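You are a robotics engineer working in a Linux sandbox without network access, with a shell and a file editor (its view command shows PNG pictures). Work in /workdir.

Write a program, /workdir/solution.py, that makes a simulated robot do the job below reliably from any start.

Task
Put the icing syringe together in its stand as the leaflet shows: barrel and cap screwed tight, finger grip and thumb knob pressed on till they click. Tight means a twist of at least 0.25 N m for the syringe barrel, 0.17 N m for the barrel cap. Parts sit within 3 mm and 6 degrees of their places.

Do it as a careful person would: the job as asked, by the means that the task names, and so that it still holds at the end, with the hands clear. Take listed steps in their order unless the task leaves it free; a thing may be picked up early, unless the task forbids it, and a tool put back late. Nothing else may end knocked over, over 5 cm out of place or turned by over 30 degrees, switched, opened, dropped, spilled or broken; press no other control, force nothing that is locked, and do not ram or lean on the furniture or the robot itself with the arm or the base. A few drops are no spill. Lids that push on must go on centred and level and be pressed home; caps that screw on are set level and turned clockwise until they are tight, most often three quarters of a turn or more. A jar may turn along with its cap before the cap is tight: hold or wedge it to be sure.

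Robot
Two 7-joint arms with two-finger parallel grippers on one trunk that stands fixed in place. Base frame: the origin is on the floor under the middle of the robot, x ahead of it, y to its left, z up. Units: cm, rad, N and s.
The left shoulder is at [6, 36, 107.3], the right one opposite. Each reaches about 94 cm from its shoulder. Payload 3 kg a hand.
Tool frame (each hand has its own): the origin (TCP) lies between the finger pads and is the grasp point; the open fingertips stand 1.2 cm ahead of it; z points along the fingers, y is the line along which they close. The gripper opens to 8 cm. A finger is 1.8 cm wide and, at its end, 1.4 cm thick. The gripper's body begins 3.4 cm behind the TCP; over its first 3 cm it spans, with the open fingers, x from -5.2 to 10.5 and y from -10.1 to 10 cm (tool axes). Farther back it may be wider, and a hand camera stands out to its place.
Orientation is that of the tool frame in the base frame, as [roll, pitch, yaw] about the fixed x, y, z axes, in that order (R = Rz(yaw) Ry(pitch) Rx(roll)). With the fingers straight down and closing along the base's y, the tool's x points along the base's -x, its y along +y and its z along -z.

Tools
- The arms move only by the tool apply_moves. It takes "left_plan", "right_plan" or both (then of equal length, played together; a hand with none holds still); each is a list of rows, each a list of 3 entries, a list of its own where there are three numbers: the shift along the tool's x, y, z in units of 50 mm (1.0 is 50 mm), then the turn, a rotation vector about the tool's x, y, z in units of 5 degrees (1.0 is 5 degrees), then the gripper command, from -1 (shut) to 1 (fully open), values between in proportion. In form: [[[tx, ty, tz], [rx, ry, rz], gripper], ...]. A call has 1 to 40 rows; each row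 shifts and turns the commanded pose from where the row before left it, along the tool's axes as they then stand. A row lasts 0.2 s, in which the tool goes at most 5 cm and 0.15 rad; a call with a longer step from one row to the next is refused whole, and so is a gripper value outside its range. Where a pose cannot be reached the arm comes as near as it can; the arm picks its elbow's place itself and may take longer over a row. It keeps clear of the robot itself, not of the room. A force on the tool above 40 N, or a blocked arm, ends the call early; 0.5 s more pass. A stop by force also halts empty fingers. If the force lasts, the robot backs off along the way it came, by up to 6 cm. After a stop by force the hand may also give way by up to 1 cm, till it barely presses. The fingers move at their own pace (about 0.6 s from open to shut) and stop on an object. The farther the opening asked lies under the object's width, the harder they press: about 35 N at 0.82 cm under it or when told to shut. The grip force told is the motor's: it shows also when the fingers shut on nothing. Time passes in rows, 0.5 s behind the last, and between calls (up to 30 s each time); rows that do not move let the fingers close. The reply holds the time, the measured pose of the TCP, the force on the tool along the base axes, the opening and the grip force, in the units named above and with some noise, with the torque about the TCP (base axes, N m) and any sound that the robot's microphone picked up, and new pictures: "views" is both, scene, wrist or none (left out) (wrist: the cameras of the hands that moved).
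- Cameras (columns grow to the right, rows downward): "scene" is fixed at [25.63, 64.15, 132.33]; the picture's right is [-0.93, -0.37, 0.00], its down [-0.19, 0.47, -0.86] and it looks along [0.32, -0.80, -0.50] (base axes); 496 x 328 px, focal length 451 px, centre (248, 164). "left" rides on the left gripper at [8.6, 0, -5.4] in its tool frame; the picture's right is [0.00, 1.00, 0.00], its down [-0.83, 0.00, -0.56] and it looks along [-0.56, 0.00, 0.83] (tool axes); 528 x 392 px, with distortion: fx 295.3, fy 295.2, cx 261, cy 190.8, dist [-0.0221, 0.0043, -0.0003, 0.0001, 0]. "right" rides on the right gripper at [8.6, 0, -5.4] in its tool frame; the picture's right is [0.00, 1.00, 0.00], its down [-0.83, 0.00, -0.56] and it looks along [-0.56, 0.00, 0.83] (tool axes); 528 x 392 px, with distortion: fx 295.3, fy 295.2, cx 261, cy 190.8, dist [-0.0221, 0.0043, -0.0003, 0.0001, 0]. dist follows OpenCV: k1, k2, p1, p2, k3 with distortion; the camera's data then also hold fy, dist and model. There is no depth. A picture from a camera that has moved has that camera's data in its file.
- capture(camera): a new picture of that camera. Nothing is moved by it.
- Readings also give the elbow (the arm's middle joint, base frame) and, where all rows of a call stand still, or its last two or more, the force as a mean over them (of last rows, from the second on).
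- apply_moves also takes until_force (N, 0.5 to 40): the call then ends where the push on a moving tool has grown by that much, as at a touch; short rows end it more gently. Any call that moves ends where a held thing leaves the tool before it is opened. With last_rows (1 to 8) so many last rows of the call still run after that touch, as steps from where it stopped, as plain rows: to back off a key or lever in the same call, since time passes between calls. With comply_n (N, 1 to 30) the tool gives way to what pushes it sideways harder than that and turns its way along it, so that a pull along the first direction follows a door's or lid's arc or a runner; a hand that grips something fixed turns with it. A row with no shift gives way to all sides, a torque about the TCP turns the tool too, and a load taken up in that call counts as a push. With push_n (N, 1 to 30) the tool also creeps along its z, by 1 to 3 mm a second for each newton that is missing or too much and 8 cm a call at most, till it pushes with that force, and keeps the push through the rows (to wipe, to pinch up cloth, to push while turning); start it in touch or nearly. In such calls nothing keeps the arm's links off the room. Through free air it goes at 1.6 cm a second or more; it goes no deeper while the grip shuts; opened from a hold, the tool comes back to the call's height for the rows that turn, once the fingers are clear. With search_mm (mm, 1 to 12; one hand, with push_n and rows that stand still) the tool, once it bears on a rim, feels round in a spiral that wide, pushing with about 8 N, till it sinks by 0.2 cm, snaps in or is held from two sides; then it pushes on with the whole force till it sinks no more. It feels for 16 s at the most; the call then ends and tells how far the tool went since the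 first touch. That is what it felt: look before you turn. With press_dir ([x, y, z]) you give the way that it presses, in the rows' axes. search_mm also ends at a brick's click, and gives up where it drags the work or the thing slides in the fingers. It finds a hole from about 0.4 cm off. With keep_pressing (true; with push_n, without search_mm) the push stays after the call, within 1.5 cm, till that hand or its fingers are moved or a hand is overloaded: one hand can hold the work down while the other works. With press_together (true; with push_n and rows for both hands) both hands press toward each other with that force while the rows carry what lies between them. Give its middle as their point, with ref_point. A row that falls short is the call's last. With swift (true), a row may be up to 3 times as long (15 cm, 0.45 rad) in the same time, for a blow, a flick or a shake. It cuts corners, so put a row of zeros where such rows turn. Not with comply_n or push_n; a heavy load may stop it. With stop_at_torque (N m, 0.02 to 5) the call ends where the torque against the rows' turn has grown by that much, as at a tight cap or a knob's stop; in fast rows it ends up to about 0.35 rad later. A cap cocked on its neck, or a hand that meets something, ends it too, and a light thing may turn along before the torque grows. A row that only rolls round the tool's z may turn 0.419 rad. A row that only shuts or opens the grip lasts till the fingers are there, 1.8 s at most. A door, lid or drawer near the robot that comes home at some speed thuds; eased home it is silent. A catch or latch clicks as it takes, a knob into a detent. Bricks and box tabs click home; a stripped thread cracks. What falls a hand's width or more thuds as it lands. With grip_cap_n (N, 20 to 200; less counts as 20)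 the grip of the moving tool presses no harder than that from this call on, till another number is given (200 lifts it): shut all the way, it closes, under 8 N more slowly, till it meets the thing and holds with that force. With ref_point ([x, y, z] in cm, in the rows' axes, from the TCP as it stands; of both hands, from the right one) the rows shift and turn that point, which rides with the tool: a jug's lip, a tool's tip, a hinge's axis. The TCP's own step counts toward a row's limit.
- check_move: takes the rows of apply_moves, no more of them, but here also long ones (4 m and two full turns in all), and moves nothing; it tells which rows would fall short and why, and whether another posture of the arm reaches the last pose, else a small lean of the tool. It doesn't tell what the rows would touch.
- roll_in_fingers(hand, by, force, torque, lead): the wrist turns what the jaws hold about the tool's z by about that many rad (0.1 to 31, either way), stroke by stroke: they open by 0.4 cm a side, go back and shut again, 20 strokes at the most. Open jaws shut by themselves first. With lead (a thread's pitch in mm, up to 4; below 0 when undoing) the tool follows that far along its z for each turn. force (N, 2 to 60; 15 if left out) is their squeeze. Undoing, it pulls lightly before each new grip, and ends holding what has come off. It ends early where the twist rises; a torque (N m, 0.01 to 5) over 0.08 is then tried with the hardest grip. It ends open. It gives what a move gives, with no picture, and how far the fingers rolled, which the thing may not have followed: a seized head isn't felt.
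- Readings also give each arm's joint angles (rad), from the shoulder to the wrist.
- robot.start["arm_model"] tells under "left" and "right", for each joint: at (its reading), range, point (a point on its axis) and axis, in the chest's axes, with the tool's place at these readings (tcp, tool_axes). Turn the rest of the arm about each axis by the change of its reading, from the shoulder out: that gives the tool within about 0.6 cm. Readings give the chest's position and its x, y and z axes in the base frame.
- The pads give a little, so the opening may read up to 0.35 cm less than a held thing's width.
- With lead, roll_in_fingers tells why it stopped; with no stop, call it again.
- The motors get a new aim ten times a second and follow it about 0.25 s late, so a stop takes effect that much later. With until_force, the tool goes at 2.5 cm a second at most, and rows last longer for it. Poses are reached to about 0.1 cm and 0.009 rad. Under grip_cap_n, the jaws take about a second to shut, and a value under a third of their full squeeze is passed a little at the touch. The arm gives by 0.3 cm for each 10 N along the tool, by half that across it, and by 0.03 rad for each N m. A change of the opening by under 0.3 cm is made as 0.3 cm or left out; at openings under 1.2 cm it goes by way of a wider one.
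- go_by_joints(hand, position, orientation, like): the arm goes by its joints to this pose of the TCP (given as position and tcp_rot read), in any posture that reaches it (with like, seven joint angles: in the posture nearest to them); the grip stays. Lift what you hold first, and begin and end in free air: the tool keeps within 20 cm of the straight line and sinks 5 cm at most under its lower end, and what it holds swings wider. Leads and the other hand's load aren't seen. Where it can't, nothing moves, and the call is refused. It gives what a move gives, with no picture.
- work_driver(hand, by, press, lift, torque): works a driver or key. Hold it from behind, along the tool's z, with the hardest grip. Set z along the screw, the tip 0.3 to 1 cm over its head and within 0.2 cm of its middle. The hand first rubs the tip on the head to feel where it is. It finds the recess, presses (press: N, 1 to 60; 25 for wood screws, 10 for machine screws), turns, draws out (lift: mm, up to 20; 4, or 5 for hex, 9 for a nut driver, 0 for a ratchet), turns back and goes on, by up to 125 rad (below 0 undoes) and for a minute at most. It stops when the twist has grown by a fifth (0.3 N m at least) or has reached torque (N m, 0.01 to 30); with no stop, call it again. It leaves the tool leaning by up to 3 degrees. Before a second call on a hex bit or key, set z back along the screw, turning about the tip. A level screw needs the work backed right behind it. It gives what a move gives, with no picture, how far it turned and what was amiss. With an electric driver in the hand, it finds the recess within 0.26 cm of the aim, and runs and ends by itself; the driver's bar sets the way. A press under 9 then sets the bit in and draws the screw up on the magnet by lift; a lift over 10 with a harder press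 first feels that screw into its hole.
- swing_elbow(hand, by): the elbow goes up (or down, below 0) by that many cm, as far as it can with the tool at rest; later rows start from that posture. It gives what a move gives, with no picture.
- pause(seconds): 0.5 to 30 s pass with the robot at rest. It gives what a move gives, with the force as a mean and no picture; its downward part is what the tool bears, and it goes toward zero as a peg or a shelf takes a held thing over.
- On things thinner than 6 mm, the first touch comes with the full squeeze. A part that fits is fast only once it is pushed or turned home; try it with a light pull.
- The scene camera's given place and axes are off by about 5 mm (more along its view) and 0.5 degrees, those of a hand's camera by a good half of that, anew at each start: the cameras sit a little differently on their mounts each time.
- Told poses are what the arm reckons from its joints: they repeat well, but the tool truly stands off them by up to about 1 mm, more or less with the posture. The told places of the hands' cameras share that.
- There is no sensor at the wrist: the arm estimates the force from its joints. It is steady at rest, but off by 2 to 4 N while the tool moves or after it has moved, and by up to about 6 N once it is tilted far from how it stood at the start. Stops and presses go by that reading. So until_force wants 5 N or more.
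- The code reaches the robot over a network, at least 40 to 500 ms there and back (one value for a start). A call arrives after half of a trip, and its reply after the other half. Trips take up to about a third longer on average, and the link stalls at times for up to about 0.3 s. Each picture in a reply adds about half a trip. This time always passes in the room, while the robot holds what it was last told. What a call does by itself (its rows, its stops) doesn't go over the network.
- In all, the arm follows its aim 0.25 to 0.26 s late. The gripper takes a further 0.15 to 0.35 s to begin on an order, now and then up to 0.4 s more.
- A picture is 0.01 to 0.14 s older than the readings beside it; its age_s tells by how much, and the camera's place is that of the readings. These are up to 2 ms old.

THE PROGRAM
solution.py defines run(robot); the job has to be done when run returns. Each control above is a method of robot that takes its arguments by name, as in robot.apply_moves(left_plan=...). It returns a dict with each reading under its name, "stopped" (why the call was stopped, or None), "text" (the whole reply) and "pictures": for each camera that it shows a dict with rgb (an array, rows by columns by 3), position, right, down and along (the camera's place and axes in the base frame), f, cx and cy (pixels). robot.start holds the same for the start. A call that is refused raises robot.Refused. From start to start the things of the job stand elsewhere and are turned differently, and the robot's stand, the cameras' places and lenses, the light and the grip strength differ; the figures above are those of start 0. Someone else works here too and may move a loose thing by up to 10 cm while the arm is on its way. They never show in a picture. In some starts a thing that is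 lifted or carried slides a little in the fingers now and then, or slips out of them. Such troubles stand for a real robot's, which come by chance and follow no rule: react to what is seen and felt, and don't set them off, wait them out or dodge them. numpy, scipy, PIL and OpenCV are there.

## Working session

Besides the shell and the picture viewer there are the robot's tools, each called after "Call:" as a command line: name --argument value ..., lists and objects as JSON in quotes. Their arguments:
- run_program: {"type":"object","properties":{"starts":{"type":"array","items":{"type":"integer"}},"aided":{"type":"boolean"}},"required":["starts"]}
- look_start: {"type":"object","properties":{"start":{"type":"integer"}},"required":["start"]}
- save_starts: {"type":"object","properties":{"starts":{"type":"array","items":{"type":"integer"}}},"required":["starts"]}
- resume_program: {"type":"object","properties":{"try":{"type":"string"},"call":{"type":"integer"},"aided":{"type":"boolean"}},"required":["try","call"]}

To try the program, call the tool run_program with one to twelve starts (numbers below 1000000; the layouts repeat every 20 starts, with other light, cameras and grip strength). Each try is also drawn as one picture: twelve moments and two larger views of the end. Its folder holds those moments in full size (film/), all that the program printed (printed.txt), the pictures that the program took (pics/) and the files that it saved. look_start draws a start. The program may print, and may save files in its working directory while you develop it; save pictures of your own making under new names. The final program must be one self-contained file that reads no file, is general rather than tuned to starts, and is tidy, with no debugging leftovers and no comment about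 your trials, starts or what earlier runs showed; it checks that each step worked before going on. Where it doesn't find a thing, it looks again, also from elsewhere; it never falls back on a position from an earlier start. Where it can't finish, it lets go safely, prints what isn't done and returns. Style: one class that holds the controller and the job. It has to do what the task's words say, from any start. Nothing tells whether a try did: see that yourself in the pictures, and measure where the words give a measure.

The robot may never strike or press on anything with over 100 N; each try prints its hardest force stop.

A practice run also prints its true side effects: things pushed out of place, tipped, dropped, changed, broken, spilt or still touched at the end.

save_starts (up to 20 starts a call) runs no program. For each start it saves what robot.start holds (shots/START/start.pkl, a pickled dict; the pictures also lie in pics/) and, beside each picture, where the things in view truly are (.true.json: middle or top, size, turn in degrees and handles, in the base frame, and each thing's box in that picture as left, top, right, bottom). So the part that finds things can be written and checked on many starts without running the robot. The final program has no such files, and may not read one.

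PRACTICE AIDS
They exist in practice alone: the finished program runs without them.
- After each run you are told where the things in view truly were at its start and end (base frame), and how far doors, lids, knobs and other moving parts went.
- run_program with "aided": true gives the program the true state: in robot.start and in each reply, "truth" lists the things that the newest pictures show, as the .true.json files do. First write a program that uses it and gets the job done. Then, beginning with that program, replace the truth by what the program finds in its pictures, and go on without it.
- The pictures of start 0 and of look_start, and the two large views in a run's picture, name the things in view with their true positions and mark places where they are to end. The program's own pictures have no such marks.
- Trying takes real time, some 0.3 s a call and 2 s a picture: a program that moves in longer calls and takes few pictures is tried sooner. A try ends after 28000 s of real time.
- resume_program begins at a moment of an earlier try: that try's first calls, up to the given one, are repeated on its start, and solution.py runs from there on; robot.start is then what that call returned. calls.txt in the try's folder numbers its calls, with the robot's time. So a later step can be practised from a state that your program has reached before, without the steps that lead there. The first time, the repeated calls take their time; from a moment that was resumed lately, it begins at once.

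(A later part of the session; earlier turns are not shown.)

```bash
cd /workdir && sed -n 1,420p src/5_job.py
```

```text
# ---------------------------------------------------------------- the job

def part(seat, mouth, holds, squeeze, slant=0, touch=6, short=0.35, play=0.28, shut=0):
    """seat, mouth: heights of its bottom over the table when it is home, and when it can first meet the rest.
    holds: (height of the gripped spot, how far the TCP stays behind it, width); the first is the one to put it in with,
    at up to slant degrees off its axis. The fingers close with the force squeeze, to the opening shut at the least.
    It goes down till the force touch, and may then be short of its seat by short; when its step is done, by play."""
    return Record(seat=seat, mouth=mouth, holds=holds, squeeze=squeeze, slant=slant, touch=touch, short=short,
                  play=play, shut=shut)


PARTS = {  # in the leaflet's order
    'ring': part(5.6, 6.5, [(1.65, 0.75, 5.0), (1.05, 0.6, 5.0)], 30, slant=30, touch=8),
    'nozzle': part(3.0, 6.0, [(5.2, 0.75, 2.08), (4.6, 0.5, 2.08)], 25, slant=75, short=1.4),
    'seal': part(6.3, 8.7, [(0.4, 1.0, 3.95)], 20, touch=24, short=1.8, play=1.8, shut=3.6),  # the barrel drives it home
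    'barrel': part(6.87, 8.7, [(8.5, 0.5, 3.94), (7.0, 0.4, 3.94)], 32, short=1.75),
    'plunger': part(8.7, 16.9, [(11.4, 0.3, 1.0), (7.0, 0.5, 1.0), (4.5, 0.4, 1.0)], 25),
    'cap': part(15.7, 22.2, [(2.45, 0.85, 2.0), (0.8, 0.6, 5.0)], 200, short=1.1),
    'grip': part(17.3, 22.2, [(0.85, 0.85, 3.0)], 200, short=0.7),
    'knob': part(21.2, 22.2, [(1.0, 0.5, 2.8)], 200, short=0.6),
}
SNAPPED = ('grip', 'knob')
THREAD, PITCH = 900, 0.3  # degrees from where a thread takes to where it is home; its rise in one turn
FINGER_GAP = 1.2
SURE, FAIR = 0.48, 0.33  # shares of a model's edges that a picture bears out


class SyringeJob:
    """One hand works at a time while the other is parked. A step that fails raises RuntimeError and is tried again."""

    def __init__(self, robot):
        self.robot, self.now = robot, robot.start
        self.arms = {hand: make_arm(robot.start, hand) for hand in SIDE}
        self.cameras = {hand: Record(mount=np.eye(4), wood=None) for hand in SIDE}
        self.openings, self.hand = dict.fromkeys(SIDE, 8.0), 'right'
        self.things, self.leaflets, self.table, self.backdrop = {}, [], None, height_map(())
        self.load, self.carried, self.seated, self.fastened = None, set(), {}, set()
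        self.turned = {'barrel': 0, 'cap': 0}
        self.failures, self.chance = 0, np.random.default_rng(0)

    # ------------------------------------------------------------ moving

    def reading(self, name):
        return np.array(self.now[f'{self.hand}_{name}'])

    def tool(self, hand=None):
        hand = hand or self.hand
        return frame(self.now[hand + '_position'], Rotation.from_euler('xyz', self.now[hand + '_tcp_rot']).as_matrix())

    def rows(self, poses):
        steps = np.linalg.inv([self.tool(), *poses[:-1]]) @ poses
        grip = self.openings[self.hand] / 4 - 1
        return [[(s[:3, 3] / 5).tolist(), (np.degrees(log(s[:3, :3])) / 5).tolist(), grip] for s in steps]

    def rolls(self, degrees, count):
        """Rows that turn the tool about its own z; above 0 that is clockwise."""
        return [[[0, 0, 0], [0, 0, float(degrees) / count / 5], self.openings[self.hand] / 4 - 1]] * count

    def send(self, rows, **options):
        self.now = self.robot.apply_moves(**{self.hand + '_plan': rows}, **options)
        if self.load and not self.holding(self.load.width):
            name, self.load = self.load.name, None
            raise RuntimeError(f'the {name} slipped out of the fingers')

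    def holding(self, width):
        return self.reading('gripper_force') > 4 and -0.25 - 0.08 * width < self.reading('opening') - width < 0.3

    def line(self, start, goal, step):
        """Poses after start up to goal, a row apart."""
        a, b = stance(self.arms[self.hand], np.array([start, goal]))
        change = b - a
        count = max(np.linalg.norm(change[:3]) / step, (np.linalg.norm(change[3:5]) + abs(change[5])) / 0.135)
        return pose_of(np.linspace(a, b, int(count) + 2)[1:])

    def move(self, poses):
        for first in range(0, len(poses), 40):
            chunk = poses[first:first + 40]
            self.send(self.rows(chunk))
            miss = np.linalg.inv(chunk[-1]) @ self.tool()
            if self.now['stopped'] or np.linalg.norm(miss[:3, 3]) > 1.5 or np.linalg.norm(log(miss[:3, :3])) > 0.06:
                raise RuntimeError('the arm did not get where it was sent')

    def rise(self, by):
        """Straight up, slowly at first."""
        clear = raised(self.tool(), 1.5)
        self.move(np.concatenate([self.line(self.tool(), clear, 0.8), self.line(clear, raised(clear, by - 1.5), 3)]))

    def settle(self, goal):
        """Goes to a pose closely; a last short step downward takes the joints out of their dead band."""
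        for _ in range(3):
            self.move(np.concatenate([self.line(self.tool(), raised(goal, 0.3), 2.5), [goal]]))
            if np.linalg.norm((self.tool() - goal)[:2, 3]) < 0.06:
                return

    def descend(self, goal, force):
        """Goes down gently, till the goal or till it bears with this force."""
        poses = self.line(self.tool(), goal, 0.4)
        for first in range(0, len(poses), 40):
            self.send(self.rows(poses[first:first + 40]), until_force=force)
            if self.now['stopped']:
                return

    def push(self, rows, force, **options):
        """Plays rows while pressing straight down."""
        self.send(rows, push_n=force, press_dir=(-self.tool()[2, :3]).tolist(), **options)

    def set_opening(self, opening):
        self.load, self.openings[self.hand] = None, min(float(opening), 8.0)
        self.send(self.rolls(0, 1))

    def close_on(self, width, squeeze, shut=0):
        opening, self.openings[self.hand] = self.openings[self.hand], shut
        self.send(self.rolls(0, 1), grip_cap_n=squeeze)
        if not self.holding(width):
            self.set_opening(opening)
            raise RuntimeError('the fingers did not close on the part')

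    def maps(self, without=(), margins=MARGINS):
        heights = height_map([t for name, t in self.things.items() if name not in without], self.backdrop)
        return [widened(heights, margin) for margin in margins]

    def cloud(self):
        """Points on the hand and its load, in the tool frame."""
        if not self.load:
            return hand_cloud(self.openings[self.hand])
        load = apply(self.load.hold, SHAPES[self.load.name].skin[::2])
        return np.concatenate([hand_cloud(self.load.width), load]).astype(np.float32)

    def rate(self, hand, poses, cloud, maps, reserve=0):
        """What each pose costs in room, joint margins and way to go; infinite where it cannot be taken.
        reserve is how far the wrist must then still be able to turn clockwise."""
        cost = np.array([np.inf, 3, 1.2, 0.4, 0])[clearance(poses, cloud, maps)]
        free, arm = np.flatnonzero(cost < np.inf), self.arms[hand]
        if len(free):
            start, goals = stance(arm, self.tool(hand)), stance(arm, poses[free])
            joints = np.tile(self.now[hand + '_joint angles'], (len(free), 1))
            for share in np.arange(1, 9) / 8:
                joints, missing, points = follow(arm, joints, pose_of(start + share * (goals - start)), 2 if share < 1 else 10)
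            margin = np.minimum(joints - arm.limits[:, 0], arm.limits[:, 1] - joints - (0, 0, 0, 0.1, 0, 0, 0)).min(1)
            margin = np.minimum(margin, np.radians(wrist_room(arm, joints)[0] - reserve))
            forearm = np.linspace(points[:, 4], points[:, 3], 6)
            free_arm = (forearm[..., 2] - 7 > cv2.dilate(maps[0], np.ones((45, 45)))[map_cells(forearm)]).all(0)
            cost[free] += np.where((missing < 0.003) & (margin > 0.1) & free_arm, 6 * ramp(-margin, -0.5, 0) ** 2, np.inf)
            cost[free] += 0.2 * abs(goals[:, 5] - start[5]) + 0.05 * np.maximum(0, -arm.side * goals[:, 1] - 10)
        return cost + self.failures * self.chance.random(len(poses))

    def cheapest(self, poses, cost):
        if cost.min() == np.inf:
            raise RuntimeError('there is no room for the hand')
        return poses[cost.argmin()]

    def travel(self, goal):
        """Goes to a pose by the lowest way that is clear: straight, over the top, or round by the table's front."""
        start, cloud, maps = self.tool(), self.cloud(), self.maps()
        ends = clearance(np.array([start, goal]), cloud, maps)
        a, b = stance(self.arms[self.hand], np.array([start, goal]))
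        ways = [(None, None)] + [(height, front) for front in (None, 42) for height in np.arange(max(a[2], b[2]), 118, 2.5)]
        for height, front in ways:
            corners = np.array([a, b] if front is None else [a, a, b, b])
            if height:
                corners[:, 2] = height
            if front:
                corners[1:3, 0] = np.minimum(corners[1:3, 0], front)
            corners = pose_of(corners)
            crossing = np.concatenate([self.line(p, q, 1.2) for p, q in zip(corners, corners[1:])])
            if clearance(crossing, cloud, maps).min() < (4 if height else max(3, ends.min())):
                continue
            corners = [start, *corners, goal]
            poses = np.concatenate([self.line(p, q, 3.5 if self.load else 4.3) for p, q in zip(corners, corners[1:])
                                    if abs(p - q).max() > 1e-4] or [[goal]])
            sparse = poses[::-1][::len(poses) // 40 + 1][::-1]
            if 'fall short' not in self.robot.check_move(**{self.hand + '_plan': self.rows(sparse)})['text']:
                return self.move(poses)
        raise RuntimeError('there is no clear way for the arm')

    def park(self):
        side = SIDE[self.hand]
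        self.travel(pointing_down((36, 44 * side, 108), -40 * side))

    def use(self, hand):
        if hand != self.hand:
            self.park()
            self.hand = hand

    # ------------------------------------------------------------ looking

    def look(self):
        picture = self.robot.capture(camera=self.hand)['pictures'][self.hand]
        held = [apply(self.load.hold, solid) for solid in SOLIDS[self.load.name]] if self.load else []
        return make_view(picture, self.cameras[self.hand], float(self.reading('opening')), self.tool(), held)

    def look_twice(self, pose, point):
        """Two views of a point under the hand: one from turned aside, and one from over this pose."""
        cloud, maps, lifts = self.cloud(), self.maps(), np.array([0, 3, 6, 10])
        above = np.array([raised(pose, lift) for lift in lifts])
        last = self.cheapest(above, self.rate(self.hand, above, cloud, maps) + 0.1 * lifts)
        choices = np.array(list(product((80, -80, 55, -55, 30, -30), lifts)))
        aside = np.array([raised(spun(pose, point, spin), lift) for spin, lift in choices])
        cost = self.rate(self.hand, aside, cloud, maps) + 40 / abs(choices[:, 0]) + 0.1 * choices[:, 1]
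        views = []
        for goal in [aside[cost.argmin()], last] if cost.min() < np.inf else [last]:
            self.travel(goal)
            views.append(self.look())
        return views

    def look_round(self, point, distance, count):
        """Views of a point from well different sides."""
        yaws, tilts = np.array(list(product(range(0, 360, 20), (-10, -25)))).T
        poses = pointing_down((0, 0, 0), yaws, tilts)
        poses[:, :3, 3] = point - poses[:, :3, :3] @ (CAMERA_PLACE + distance * CAMERA_AXIS)
        cost, chosen, views = self.rate(self.hand, poses, self.cloud(), self.maps()), [], []
        while len(chosen) < count and cost.min() < np.inf:
            chosen.append(cost.argmin())
            cost[abs(wrap(yaws - yaws[chosen[-1]])) < 70] = np.inf
        now, then = (stance(self.arms[self.hand], p)[..., 5] for p in (self.tool(), poses[chosen]))
        for i in np.argsort(then)[::1 if not chosen or now < then.mean() else -1]:
            self.travel(poses[chosen[i]])
            views.append(self.look())
        return views

    def look_at_stand(self):
        """Two views from over the stand, in which it is measured anew."""
        for _ in range(3):
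            if 'stand' not in self.things:
                self.find('stand')
            stand = self.things['stand']
            over = apply(stand.pose, (stand.shape.skin[:, 2].max() + 6) * Z)
            poses = pointing_down(over, heading(-self.tool()[:3, 0]) + np.arange(0, 360, 30))
            views = self.look_twice(self.cheapest(poses, self.rate(self.hand, poses, self.cloud(), self.maps())), over)
            if self.track('stand', views):
                return views
        raise RuntimeError('the stand is not where it seemed to be')

    def sweep(self):
        """Views of the whole table from above, with both hands."""
        views = []
        for hand in sorted(SIDE, key=lambda hand: hand != self.hand):
            self.use(hand)
            self.openings[hand] = 8.0
            for y in (50, 34, 18, 2) if hand == 'left' else (-36, -20, -4, 12):
                self.travel(pointing_down((53, y, 110), -90 * SIDE[hand], -22) @ frame(-CAMERA_PLACE))
                views.append(self.look())
        return views

    def others(self, name):
        return self.leaflets + [t for other, t in self.things.items() if other != name and (name, other) != ('seal', 'holder')]

    def search(self, name, views, least=FAIR):
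        """Looks for a thing in these views and notes its place; tells whether it is there."""
        known, grounds = self.others(name), (PEG_HEIGHT, 0) if name == 'seal' else (0,)
        found = [search_table(name, views, known, self.table, grounds, self.stack_shape() if name == 'stand' else SHAPES[name])]
        if name in self.carried and 'stand' in self.things:
            spec = PARTS[name]
            found.append(search_stand(name, views, known, self.seat_pose(name, 0), min(spec.mouth - spec.seat, 3) + 1.6))
        found = [thing for thing in found if thing and thing.match > least and thing.score > 0.6 * FAIR]
        if found:
            self.things[name] = max(found, key=lambda thing: thing.score)
            self.complete(name, views)
        return bool(found)

    def complete(self, name, views):
        """What the outline alone does not tell: the barrel's top end, and how the seal's holder lies."""
        thing, holder = self.things[name], self.things.get('holder')
        if name == 'barrel' and barrel_upside(thing, views, self.others(name)) < -1:
            thing.pose = thing.pose @ frame((0, 0, 10), turn(X, 180))
        if name == 'seal' and abs(middle_of(thing)[2] - 0.3 - TABLE - PEG_HEIGHT) < 0.4:
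            if not holder or np.linalg.norm((apply(holder.pose, -HOLDER_PEG * X) - thing.pose[:3, 3])[:2]) > 1:
                self.things['holder'] = find_holder(thing, views, self.others('holder'))

    def find(self, name):
        """Looks for a thing whose place is not known: round the hand, then over the whole table."""
        self.things.pop(name, None)
        if not self.load:
            self.openings[self.hand] = 8.0
        views = self.look_round(self.tool()[:3, 3] * (1, 1, 0) + TABLE * Z, 42 if self.load else 34, 3)
        self.review(views)
        if self.search(name, views):
            return
        if self.load:
            self.lay_aside()
        views += self.sweep()
        self.review(views)
        if not self.search(name, views):
            raise RuntimeError(f'the {name} is not to be seen')

    def review(self, views, but=None):
        """Checks the things that these views show well, and looks anew for those that are no longer in their places."""
        gone = []
        for name, thing in self.things.items():
            if name not in ('holder', but):
                trial = altered(thing)
                fit([trial], views, self.others(name), (3, 1.5))
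                if trial.shown > 0.7 and trial.match < 0.8 * FAIR:
                    gone.append(name)
        for name in gone:
            self.search(name, views, SURE)

    def track(self, name, views):
        """Measures a thing in close views; tells whether it was where it had been thought to be."""
        thing = self.things[name]
        before = thing.pose
        fit([thing], views, self.others(name), (7, 4.5, 3, 2, 1.5, 1, 0.8))
        if thing.match < SURE and not self.search(name, views, max(thing.match + 0.03, FAIR)) and thing.match < FAIR:
            self.find(name)
            return False
        self.complete(name, views)
        self.review(views, but=name)
        thing = self.things[name]
        thing.pose = aligned(thing.pose, before, LOOKS[name][1])
        shift, swing = difference(thing, before)
        return np.linalg.norm(shift) < 0.8 and swing < 17

    def check_hold(self, views):
        """Measures how the load sits in the fingers, for it may have slid or swung."""
        load, views, trials = self.load, [from_tool(view) for view in views], []
        downward = unit(-self.tool()[2, :3] * (1, 0, 1))
        for swing, slide in product((0, 12, -12, 25, -25), (0, 0.35, 0.7, 1.2)):
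            pose = frame(slide * downward, turn(Y, swing)) @ load.hold
            trials.append(make_thing(load.name, pose, (0.2, 0.02, 0.2, 0.3, 3, 0.3), HELD_SHAPES[load.name]))
            fit(trials[-1:], views, (), (6, 4, 3, 2, 1.5, 1))
        best = max(trials, key=lambda trial: trial.match + 0.06 * (trial is trials[0]))
        best.pose = aligned(best.pose, load.hold, LOOKS[load.name][1])
        shift, swing = difference(best, load.hold)
        if best.match > FAIR and (np.linalg.norm(shift) > 0.22 or swing > 2.5):
            load.hold = best.pose

    def survey(self):
        """Finds the table, the leaflets and the parts, and measures how the cameras sit on the hands."""
        self.hand = 'right'
        self.use('left')
        views = self.sweep()
        for camera in self.cameras.values():
            camera.wood = wood_chroma([v for v in views if v.camera is camera])
        self.map_room(views)
        if not self.search('stand', views, 0.2):
            self.find('stand')
        for name in ('ring', 'cap', 'knob'):
            self.search(name, views, 0.2)
        close = []
        for hand in ('right', 'left'):
            self.use(hand)
            close += self.look_round(self.things['stand'].pose[:3, 3] + 4 * Z, 23, 3)
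        for _ in range(2):
            fit(list(self.things.values()), views + close, self.leaflets, (5, 4, 3, 2, 1.5, 1, 0.8), list(self.cameras.values()))
        if self.things['stand'].match < 0.9 * SURE:
            raise RuntimeError('the views of the stand do not agree')
        self.things = {'stand': self.things['stand']}
        for name in ('ring', 'cap', 'knob', 'barrel', 'plunger', 'grip', 'nozzle', 'seal'):
            self.search(name, views)
        self.map_room(views)

    def map_room(self, views):
        """The table's top, and a height map of what is not part of the job: leaflets, wall and clutter."""
        wood, seen = wood_cells(views)
        self.table, self.leaflets = table_top(wood), find_leaflets(views, wood, seen)
        heights = cv2.morphologyEx(height_map(self.leaflets), cv2.MORPH_CLOSE, np.ones((3, 3)))
        for leaflet in self.leaflets:
            heights[map_cells(leaflet.pose[:3, 3] + 7.25 * X)[0]:] = TABLE + 100
        known = widened(height_map(self.things.values(), heights), 2)[map_cells(CELLS)] > TABLE + 1
        clutter = (cv2.erode(self.table.astype(np.uint8), np.ones((5, 5))) > 0) & seen & (wood < 0.4) & ~known
        for height in np.arange(1.5, 12, 1.5):
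            cells = map_cells(CELLS[clutter])
            heights[cells] = np.maximum(heights[cells], TABLE + height + 0.5)
            clutter &= wood_cells(views, height)[0] < 0.4
        self.backdrop = heights

    # ------------------------------------------------------------ taking parts up

    def grasps(self, name, tight):
        """The ways to pinch a part across its axis from above, cheapest first.
        For a tight spot they are sampled more densely, with the fingers less open, and also askew: the part then turns
        into line as they close."""
        thing, period = self.things[name], LOOKS[name][1]
        spins = np.arange(0, 360, period) + (30 if period == 60 else 0) if period else heading(thing.pose[2]) + np.arange(0, 360, 15)
        grid = np.array(list(product(range(-165, 181, 15), spins, [0])) * (40 if tight and period else 6 if tight else 1), float)
        slants, spins, backs = (grid + tight * self.chance.uniform(-1, 1, grid.shape) * (7.5, 0 if period else 7.5, 0.2)).T
        maps, found = self.maps([name]), []
        for (kind, (height, behind, width)), skew in product(enumerate(PARTS[name].holds), (0, 10, -10, 20, -20) if tight else [0]):
            opening = width / np.cos(np.radians(skew)) + 1.9 * np.tan(np.radians(abs(skew))) + (0.9 if tight else FINGER_GAP)
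            grasps = frame(height * Z, turn(Z, spins) @ turn(Y, slants) @ DOWN) @ frame(-(behind + backs[:, None]) * Z)
            poses = spun(thing.pose @ grasps, apply(thing.pose, height * Z), skew)
            index = np.flatnonzero((poses[:, 2, 2] < -0.3) & (abs(poses[:, 2, 1]) < 0.55))
            index = index[clearance(poses[index], hand_cloud(opening), maps[:1]) > 0][:150]
            index = index[~brushes(poses[index], opening, thing)]
            for hand in SIDE:
                cost = self.rate(hand, poses[index], hand_cloud(opening), maps) + 0.3 * (hand != self.hand)
                cost += 6 * abs(poses[index, 2, 1]) + 2 * (1 + poses[index, 2, 2]) + abs(skew) / 20
                found += [Record(hand=hand, hold=np.linalg.inv(grasps[i]), approach=np.linalg.inv(thing.pose) @ poses[i], kind=kind,
                                 slant=abs(slants[i]), width=width, opening=opening, cost=c, rest=None)
                          for i, c in zip(index, cost) if c < np.inf]
        return sorted(found, key=lambda grasp: grasp.cost)

    def seat_pose(self, name, spin):
        """Where a part belongs, turned by spin about the stand's axis."""
        stand, spec = self.things['stand'].pose, PARTS[name]
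        return frame((*apply(stand, 6 * Z)[:2], TABLE + spec.seat), turn(Z, heading(stand[:3, 0]) + spin))

    def seat_spin(self, name, hand, hold, width):
        """The best turn at which a hand can put in a part held like this, and its cost."""
        spins, spec = np.arange(0, 360, LOOKS[name][1] or 15), PARTS[name]
        if name == 'grip':  # its wings go across two flats, as near as can be to the way the leaflet shows them
            spins = spins + 60 * round((90 - heading(self.things['stand'].pose[:3, 0])) / 60)
        poses = np.array([raised(self.seat_pose(name, spin), max(1, spec.short)) for spin in spins]) @ np.linalg.inv(hold)
        cloud, maps = hand_cloud(width + FINGER_GAP), self.maps(['stand', name])
        cost = self.rate(hand, poses, cloud, maps, 170 if name in self.turned else 0)
        cost += self.rate(hand, raised(poses, spec.mouth - spec.seat + 1.5), cloud, maps)
        cost[clearance(poses, cloud, [widened(height_map([self.things['stand']]), 0.25)]) == 0] = np.inf
        return spins[cost.argmin()], cost.min() / 2

    def free_spots(self, name):
        """Places on the table with room round them, near the stand, and what each costs."""
        taken = self.maps([name], [0.25])[0][map_cells(CELLS)] > TABLE + 0.2
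        room = cv2.distanceTransform((~taken).astype(np.uint8), cv2.DIST_L2, 5) * CELL
        inland = cv2.distanceTransform(self.table.astype(np.uint8), cv2.DIST_L2, 5) * CELL
        stand = self.things['stand'].pose[:2, 3] if 'stand' in self.things else self.tool()[:2, 3]
        score = np.minimum(room, 9) + np.minimum(inland, 7) - 0.1 * np.linalg.norm(CELLS - stand, axis=-1)
        score -= 6 * ramp(CELLS[..., 0], 55, 75)
        score[(room < 4) | (inland < 4)] = -9
```

```bash
cd /workdir && sed -n 420,800p src/5_job.py
```

```text
        score[(room < 4) | (inland < 4)] = -9
        return [(CELLS[cell], (score.max() - score[cell]) / 3) for cell in peaks(score, 6, 6) if score[cell] > -9]

    def rest_pose(self, name, hand, hold, width, tilt, spots):
        """The best pose in which a hand can set down a part held like this, tilted so about the fingers' line, and its cost."""
        axes = turn(Z, np.arange(0, 360, 20))[:, None] @ turn(Y, [tilt, -tilt] if tilt else [0]) @ turn(Z, 90 - heading(hold[1]))
        axes, model = axes.reshape(-1, 3, 3), SHAPES[name]
        shifts = np.c_[-(axes @ model.middle)[:, :2], np.full(len(axes), TABLE - (model.skin @ axes[0, 2]).min())]
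        rests = np.concatenate([frame(shifts + (*spot, 0), axes) for spot, _ in spots])
        poses = rests @ np.linalg.inv(hold)
        cost = self.rate(hand, poses, hand_cloud(width + FINGER_GAP), self.maps([name]))
        cost += np.repeat([extra for _, extra in spots], len(axes))
        for i in np.argsort(cost)[:8]:
            if not brushes(poses[[i]], width + FINGER_GAP, make_thing(name, rests[i]))[0]:
                return rests[i], cost[i]
        return None, np.inf

    def direct_grasp(self, name, grasps):
        """The best of these grasps that serves to put the part in, if any."""
        best, least = None, np.inf
        for grasp in sorted(grasps, key=lambda grasp: grasp.cost + grasp.slant / 15):
            cost = grasp.cost + grasp.slant / 15
            if grasp.kind == 0 and grasp.slant <= PARTS[name].slant + 1 and cost < least:
                cost += self.seat_spin(name, grasp.hand, grasp.hold, grasp.width)[1]
                best, least = (grasp, cost) if cost < least else (best, least)
        return best

    def relay_grasp(self, name, grasps, tilts):
        """The best of these grasps that serves to set the part down again, at the first of the tilts that can be had."""
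        best, least, spots = None, np.inf, self.free_spots(name)
        for tilt in tilts if spots else ():
            for grasp in grasps[:12]:
                if grasp.cost < least:
                    cost = grasp.cost + self.rest_pose(name, grasp.hand, grasp.hold, grasp.width, tilt, spots)[1]
                    best, least = (altered(grasp, rest=tilt), cost) if cost < least else (best, least)
            if best:
                return best

    def plan_grasp(self, name):
        """The grasp to take: one to put the part in with, or else one to set it down in a better pose."""
        for tight in (False, True):
            kinds = {}
            for grasp in self.grasps(name, tight):
                kinds.setdefault((grasp.hand, grasp.kind, round(heading(grasp.hold[::2, 2]) / 15)), grasp)
            grasps = list(kinds.values())
            best = self.direct_grasp(name, grasps) or self.relay_grasp(name, grasps, (64, 90) if name == 'nozzle' else (0, 15, 90))
            if best:
                return best
        raise RuntimeError(f'there is no way to grasp the {name}')

    def pick(self, name):
        """Takes a part up; returns the tilt at which it has to be set down first, or None."""
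        for _ in range(5):
            for needed in ('stand', name):
                if needed not in self.things:
                    self.find(needed)
            plan, thing = self.plan_grasp(name), self.things[name]
            self.use(plan.hand)
            self.openings[self.hand] = min(plan.opening, 8.0)
            if self.track(name, self.look_twice(raised(thing.pose @ plan.approach, 8), middle_of(thing))):
                goal = self.things[name].pose @ plan.approach
                if clearance(goal[None], self.cloud(), self.maps([name], [0]))[0]:
                    break
        else:
            raise RuntimeError(f'the {name} is not where it seemed to be')
        self.settle(raised(goal, 2.5))
        self.descend(goal, 7)
        if np.linalg.norm((self.tool() - goal)[:3, 3]) > 0.3:
            raise RuntimeError(f'the fingers met something on their way to the {name}')
        self.close_on(plan.width, PARTS[name].squeeze, PARTS[name].shut)
        miss = (np.linalg.inv(goal) @ self.tool())[:3, 3] * (1, 0, 1)
        self.load = Record(name=name, width=plan.width, hold=frame(-miss) @ plan.hold)
        self.carried.add(name)
        del self.things[name]
        self.rise(3)
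        return plan.rest

    def set_down(self, tilt):
        """Sets the load down on a free spot of the table."""
        load, spots = self.load, self.free_spots(self.load.name)
        rest, cost = self.rest_pose(load.name, self.hand, load.hold, load.width, tilt, spots) if spots else (None, np.inf)
        if cost == np.inf:
            raise RuntimeError(f'there is no place to set the {load.name} down')
        self.check_hold(self.look_twice(raised(rest, 3) @ np.linalg.inv(load.hold), rest[:3, 3]))
        self.settle(raised(rest, 1) @ np.linalg.inv(load.hold))
        self.descend(raised(rest, -0.5) @ np.linalg.inv(load.hold), 5)
        self.set_opening(load.width + FINGER_GAP)
        self.things[load.name] = make_thing(load.name, rest, TUMBLED if tilt % 90 else RESTING)
        self.rise(6)

    def lay_aside(self):
        self.set_down(64 if self.load.name == 'nozzle' else 0)

    # ------------------------------------------------------------ putting parts in

    def stack_shape(self):
        """The stand with the parts that are in it."""
        return shape(SOLIDS['stand'] + [apply(place, solid) for name, place in self.seated.items() for solid in SOLIDS[name]])

    def note_seated(self, name, spin):
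        self.things.pop(name, None)
        self.seated[name] = frame(PARTS[name].seat * Z, turn(Z, spin))
        self.things['stand'].shape = self.stack_shape()

    def unseat(self, name):
        del self.seated[name]
        self.things['stand'].shape = self.stack_shape()

    def rod_tip(self, views):
        """Where the plunger's tip is; its rod may lean a little."""
        rod = make_thing('rod', self.seat_pose('knob', 0) @ frame(0.95 * Z), (0.2, 0.2, 0.1, 1, 1, 1))
        fit([rod], views, (), (6, 4, 2.5, 1.5, 1))
        return rod.pose[:2, 3]

    def insert(self, name):
        """Brings the held part over the stand and lowers it till it bears."""
        spec, load = PARTS[name], self.load
        for _ in range(4):
            if 'stand' not in self.things:
                self.find('stand')
            if not self.load:
                raise RuntimeError('the stand was moved')
            spin, cost = self.seat_spin(name, self.hand, load.hold, load.width)
            if cost == np.inf:
                self.lay_aside()
                raise RuntimeError(f'this hand cannot put the {name} in')
            over = raised(self.seat_pose(name, spin), spec.mouth - spec.seat + (4.2 if name == 'nozzle' else 2.5))
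            views = self.look_twice(over @ np.linalg.inv(load.hold), over[:3, 3])
            self.check_hold(views)
            if self.track('stand', views):
                break
        else:
            raise RuntimeError('the stand is not where it seemed to be')
        seat = self.seat_pose(name, spin)
        if name in ('cap', 'knob'):
            seat[:2, 3] = self.rod_tip(views)
        goal = seat @ np.linalg.inv(load.hold)
        self.settle(raised(goal, spec.mouth - spec.seat + 0.6))
        self.descend(raised(goal, -0.4 - spec.touch / 15), spec.touch)
        if self.height_over_seat() > spec.short and self.failures:
            self.push(self.rolls(0, 4), 10, search_mm=3)
            self.descend(raised(self.tool(), -self.height_over_seat() - 0.5), spec.touch)
        if self.height_over_seat() > spec.short:
            raise RuntimeError(f'the {name} did not go in')
        if name == 'barrel':  # it has to press the seal in before its thread takes
            self.push(self.rolls(0, 12), 27)
        if name in SNAPPED:
            self.press_home(name)
        self.note_seated(name, spin)

    def height_over_seat(self):
        return (self.tool() @ self.load.hold)[2, 3] - TABLE - PARTS[self.load.name].seat

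    def press_home(self, name):
        """Presses on till the part clicks."""
        for force in (28, 34):
            self.descend(raised(self.tool(), -0.6 - force / 15), force)
            if 'snap' in self.now['text']:
                return self.fastened.add(name)

    def press_with_tips(self, name):
        """Presses a part that sits too high with the fingertips, one on each side of the stand's axis."""
        self.openings[self.hand] = 2.3 if name == 'seal' else 1.3
        self.look_at_stand()
        top = apply(self.seat_pose(name, 0), (1.2 + {'seal': 1.9, 'grip': 1.15}.get(name, SHAPES[name].skin[:, 2].max())) * Z)
        yaws = heading(self.seat_pose(name, 0)[:3, 0]) + heading(self.seated[name][:3, 0]) + np.arange(0, 360, LOOKS[name][1] or 30)
        poses = pointing_down(top + 2 * Z, yaws)
        pose = self.cheapest(poses, self.rate(self.hand, poses, self.cloud(), self.maps(['stand'])))
        self.travel(raised(pose, 5))
        self.settle(pose)
        self.descend(raised(pose, -2.3), 8)
        self.press_home(name)
        self.rise(7)

    def mount(self, name):
        """Fetches a part and puts it in its place, setting it down on the way where it needs a new grasp."""
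        for _ in range(5):
            if name not in self.things and not self.load:
                self.find(name)
            if name in self.things and self.is_home(self.things[name], PARTS[name].play):
                return self.note_seated(name, heading(self.things[name].pose[:3, 0]) - heading(self.seat_pose(name, 0)[:3, 0]))
            rest = None if self.load else self.pick(name)
            if rest is None:
                return self.insert(name)
            self.set_down(rest)
        raise RuntimeError(f'the {name} could not be brought upright')

    # ------------------------------------------------------------ screwing

    def steady_twist(self):
        self.now = self.robot.pause(seconds=0.5)
        return self.reading('wrist_torque')[2]

    def twist(self, rows, width, push):
        """Turns what the fingers hold while pressing the stand onto the table, and lets go.
        Returns the twist that it bore, against the reading with open fingers, and how far it sank."""
        self.push(self.rolls(0, 5), push)
        height = self.tool()[2, 3]
        self.push(rows(), push)
        if self.now['stopped']:
            raise RuntimeError('the turn was stopped')
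        sunk, loaded = height - self.tool()[2, 3], self.steady_twist()
        self.set_opening(width + FINGER_GAP)
        return loaded - self.steady_twist(), sunk

    def stroke(self, name, axis, degrees, push):
        """One clockwise stroke of the wrist on a part that stands on its thread; returns the twist at its end."""
        spec, arm = PARTS[name], self.arms[self.hand]
        height, behind, width = spec.holds[0]
        if not self.load:
            ahead, back = wrist_room(arm, self.reading('joint angles')) - 25
            if ahead < degrees:
                back = min(back, max(degrees, 120) - ahead)
                self.send(self.rolls(-back, int(back / 22) + 1))
            lift = spec.seat + height + behind + PITCH * max(0, THREAD - self.turned[name]) / 360
            self.settle(pointing_down((*axis, TABLE + lift), heading(-self.tool()[:3, 0])))
            self.close_on(width, spec.squeeze)
        degrees = min(degrees, wrist_room(arm, self.reading('joint angles'))[0] - 25)
        twist, sunk = self.twist(lambda: self.rolls(degrees, int(degrees / (15 if degrees > 45 else 5)) + 1), width, push)
        self.turned[name] += degrees
        axis[:] = self.tool()[:2, 3]
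        return twist

    def reach_over(self, name):
        """Brings the open fingers down round a part that stands on its thread."""
        spec = PARTS[name]
        height, behind, width = spec.holds[0]
        self.openings[self.hand] = width + FINGER_GAP
        self.look_at_stand()
        goal = pointing_down(apply(self.seat_pose(name, 0), (height + behind + 0.8) * Z), heading(-self.tool()[:3, 0]))
        self.settle(raised(goal, 3.5))
        self.descend(goal, 7)
        if self.now['stopped']:
            raise RuntimeError(f'the fingers met something on their way to the {name}')

    def screw_barrel(self):
        if not self.load:
            self.reach_over('barrel')
        axis, firm = self.tool()[:2, 3], 0
        while firm < 2:
            if self.turned['barrel'] > 1.6 * THREAD:
                self.unseat('barrel')
                raise RuntimeError('the barrel does not get tight')
            left = THREAD - 15 - self.turned['barrel']
            degrees, push = (min(left, 270), 14) if left > 20 and not firm else (10 if firm else 25, 18)
            firm = firm + 1 if self.stroke('barrel', axis, degrees, push) > 0.33 else 0
        self.rise(8)

    def screw_cap(self):
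        """The boss slips in the fingers before the cap is tight, so the last bit is done by the rim, with the hand aslant."""
        if self.turned['cap'] < THREAD + 30:
            if not self.load:
                self.reach_over('cap')
            axis = self.tool()[:2, 3]
            while self.turned['cap'] < THREAD + 30:
                self.stroke('cap', axis, max(40, min(THREAD + 40 - self.turned['cap'], 270)), 7)
            self.rise(7)
        height, behind, width = PARTS['cap'].holds[1]
        self.openings[self.hand] = width + FINGER_GAP
        self.look_at_stand()
        middle = apply(self.seat_pose('cap', 0), height * Z)
        yaws, tilts = np.array(list(product(range(0, 360, 15), (-60, -70, 60, 70)))).T
        poses, cloud, maps = pointing_down(middle, yaws, tilts) @ frame(-0.3 * Z), self.cloud(), self.maps(['stand'])
        cost = self.rate(self.hand, poses, cloud, maps) + self.rate(self.hand, spun(poses, middle, -20), cloud, maps)
        cost[brushes(poses, width + FINGER_GAP, self.things['stand'])] = np.inf
        start, firm = self.cheapest(poses, cost), 0
        self.travel(raised(start, 8))
        self.settle(raised(start, 2))
        self.descend(start, 7)
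        while firm < 2:
            if self.turned['cap'] > THREAD + 400:
                self.turned['cap'] = 0
                raise RuntimeError('the cap does not get tight')
            self.settle(start)
            self.close_on(width, 20)
            twist, _ = self.twist(lambda: self.rows(np.array([spun(self.tool(), middle, -a) for a in range(3, 16, 3)])), width, 12)
            firm, self.turned['cap'] = firm + 1 if twist > 0.25 else 0, self.turned['cap'] + 15
        self.rise(8)

    # ------------------------------------------------------------ checking

    def is_home(self, thing, above):
        """Whether a measured part stands on the stand's axis, upright, and no higher than this over its seat."""
        if 'stand' not in self.things:
            return False
        seat = aligned(self.seat_pose(thing.name, 0), thing.pose, 60 if thing.name == 'ring' else 0)
        shift, swing = difference(thing, seat)
        return np.linalg.norm(shift[:2]) < 0.35 and shift[2] < above and swing < (12 if thing.name == 'seal' else 7)

    def confirm(self, name):
        """Looks whether the newest part is home. If it is not, it counts as loose again, and its true place is noted."""
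        views, spec = self.look_at_stand(), PARTS[name]
        place = self.seated[name]
        self.unseat(name)
        thing, known = make_thing(name, self.things['stand'].pose @ place, TUMBLED), self.others(name)
        fit([thing], views, known, (3, 2, 1.5, 1, 0.8))
        rival = search_stand(name, views, known, self.seat_pose(name, 0), min(spec.mouth - spec.seat, 3) + 1.6)
        if rival.match > thing.match + 0.08 and rival.score > FAIR:
            thing = rival
        if name in self.fastened or thing.match > 0.8 * FAIR and self.is_home(thing, spec.short + 0.2):
            self.note_seated(name, heading(place[:3, 0]))
            return self.is_home(thing, spec.play)
        if thing.match > FAIR:
            self.things[name] = thing
        raise RuntimeError(f'the {name} is not in its place')

    # ------------------------------------------------------------ the whole

    def assemble(self, name):
        if name not in self.seated:
            self.mount(name)
            if name in self.turned:
                self.turned[name] = 0
        if name in self.turned and name not in self.fastened:
            self.screw_barrel() if name == 'barrel' else self.screw_cap()
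            self.fastened.add(name)
        if self.load:
            self.set_opening(self.load.width + FINGER_GAP)
            self.rise(7)
        if not self.confirm(name) and name not in self.fastened:
            self.press_with_tips(name)
            if not self.confirm(name) and name not in self.fastened:
                raise RuntimeError(f'the {name} sits too high')

    def draw_back(self):
        """Gets the hand clear after a failure; a part that is already in the stand is let go."""
        if self.load.name in self.seated if self.load else self.reading('gripper_force') > 4:
            self.set_opening(self.reading('opening') + FINGER_GAP)
        self.rise(max(3, min(7, 108 - self.tool()[2, 3])))

    def attempt(self, step, *arguments):
        """Does a step; after a failure it draws back and tries again, a little differently."""
        for self.failures in range(8):
            try:
                if self.failures:
                    self.draw_back()
                return step(*arguments)
            except (RuntimeError, self.robot.Refused) as error:
                trouble = error
        raise RuntimeError(trouble)

    def withdraw(self):
        if self.load:
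            self.lay_aside()
        self.park()

    def run(self):
        left = list(PARTS)
        try:
            self.attempt(self.survey)
            while left:
                self.attempt(self.assemble, left[0])
                left.pop(0)
        except RuntimeError as error:
            print(f'Not done: {", ".join(left)}; {error}.')
        try:
            self.attempt(self.withdraw)
        except RuntimeError as error:
            print(f'Not done: parking the hand; {error}.')


def run(robot):
    SyringeJob(robot).run()
```

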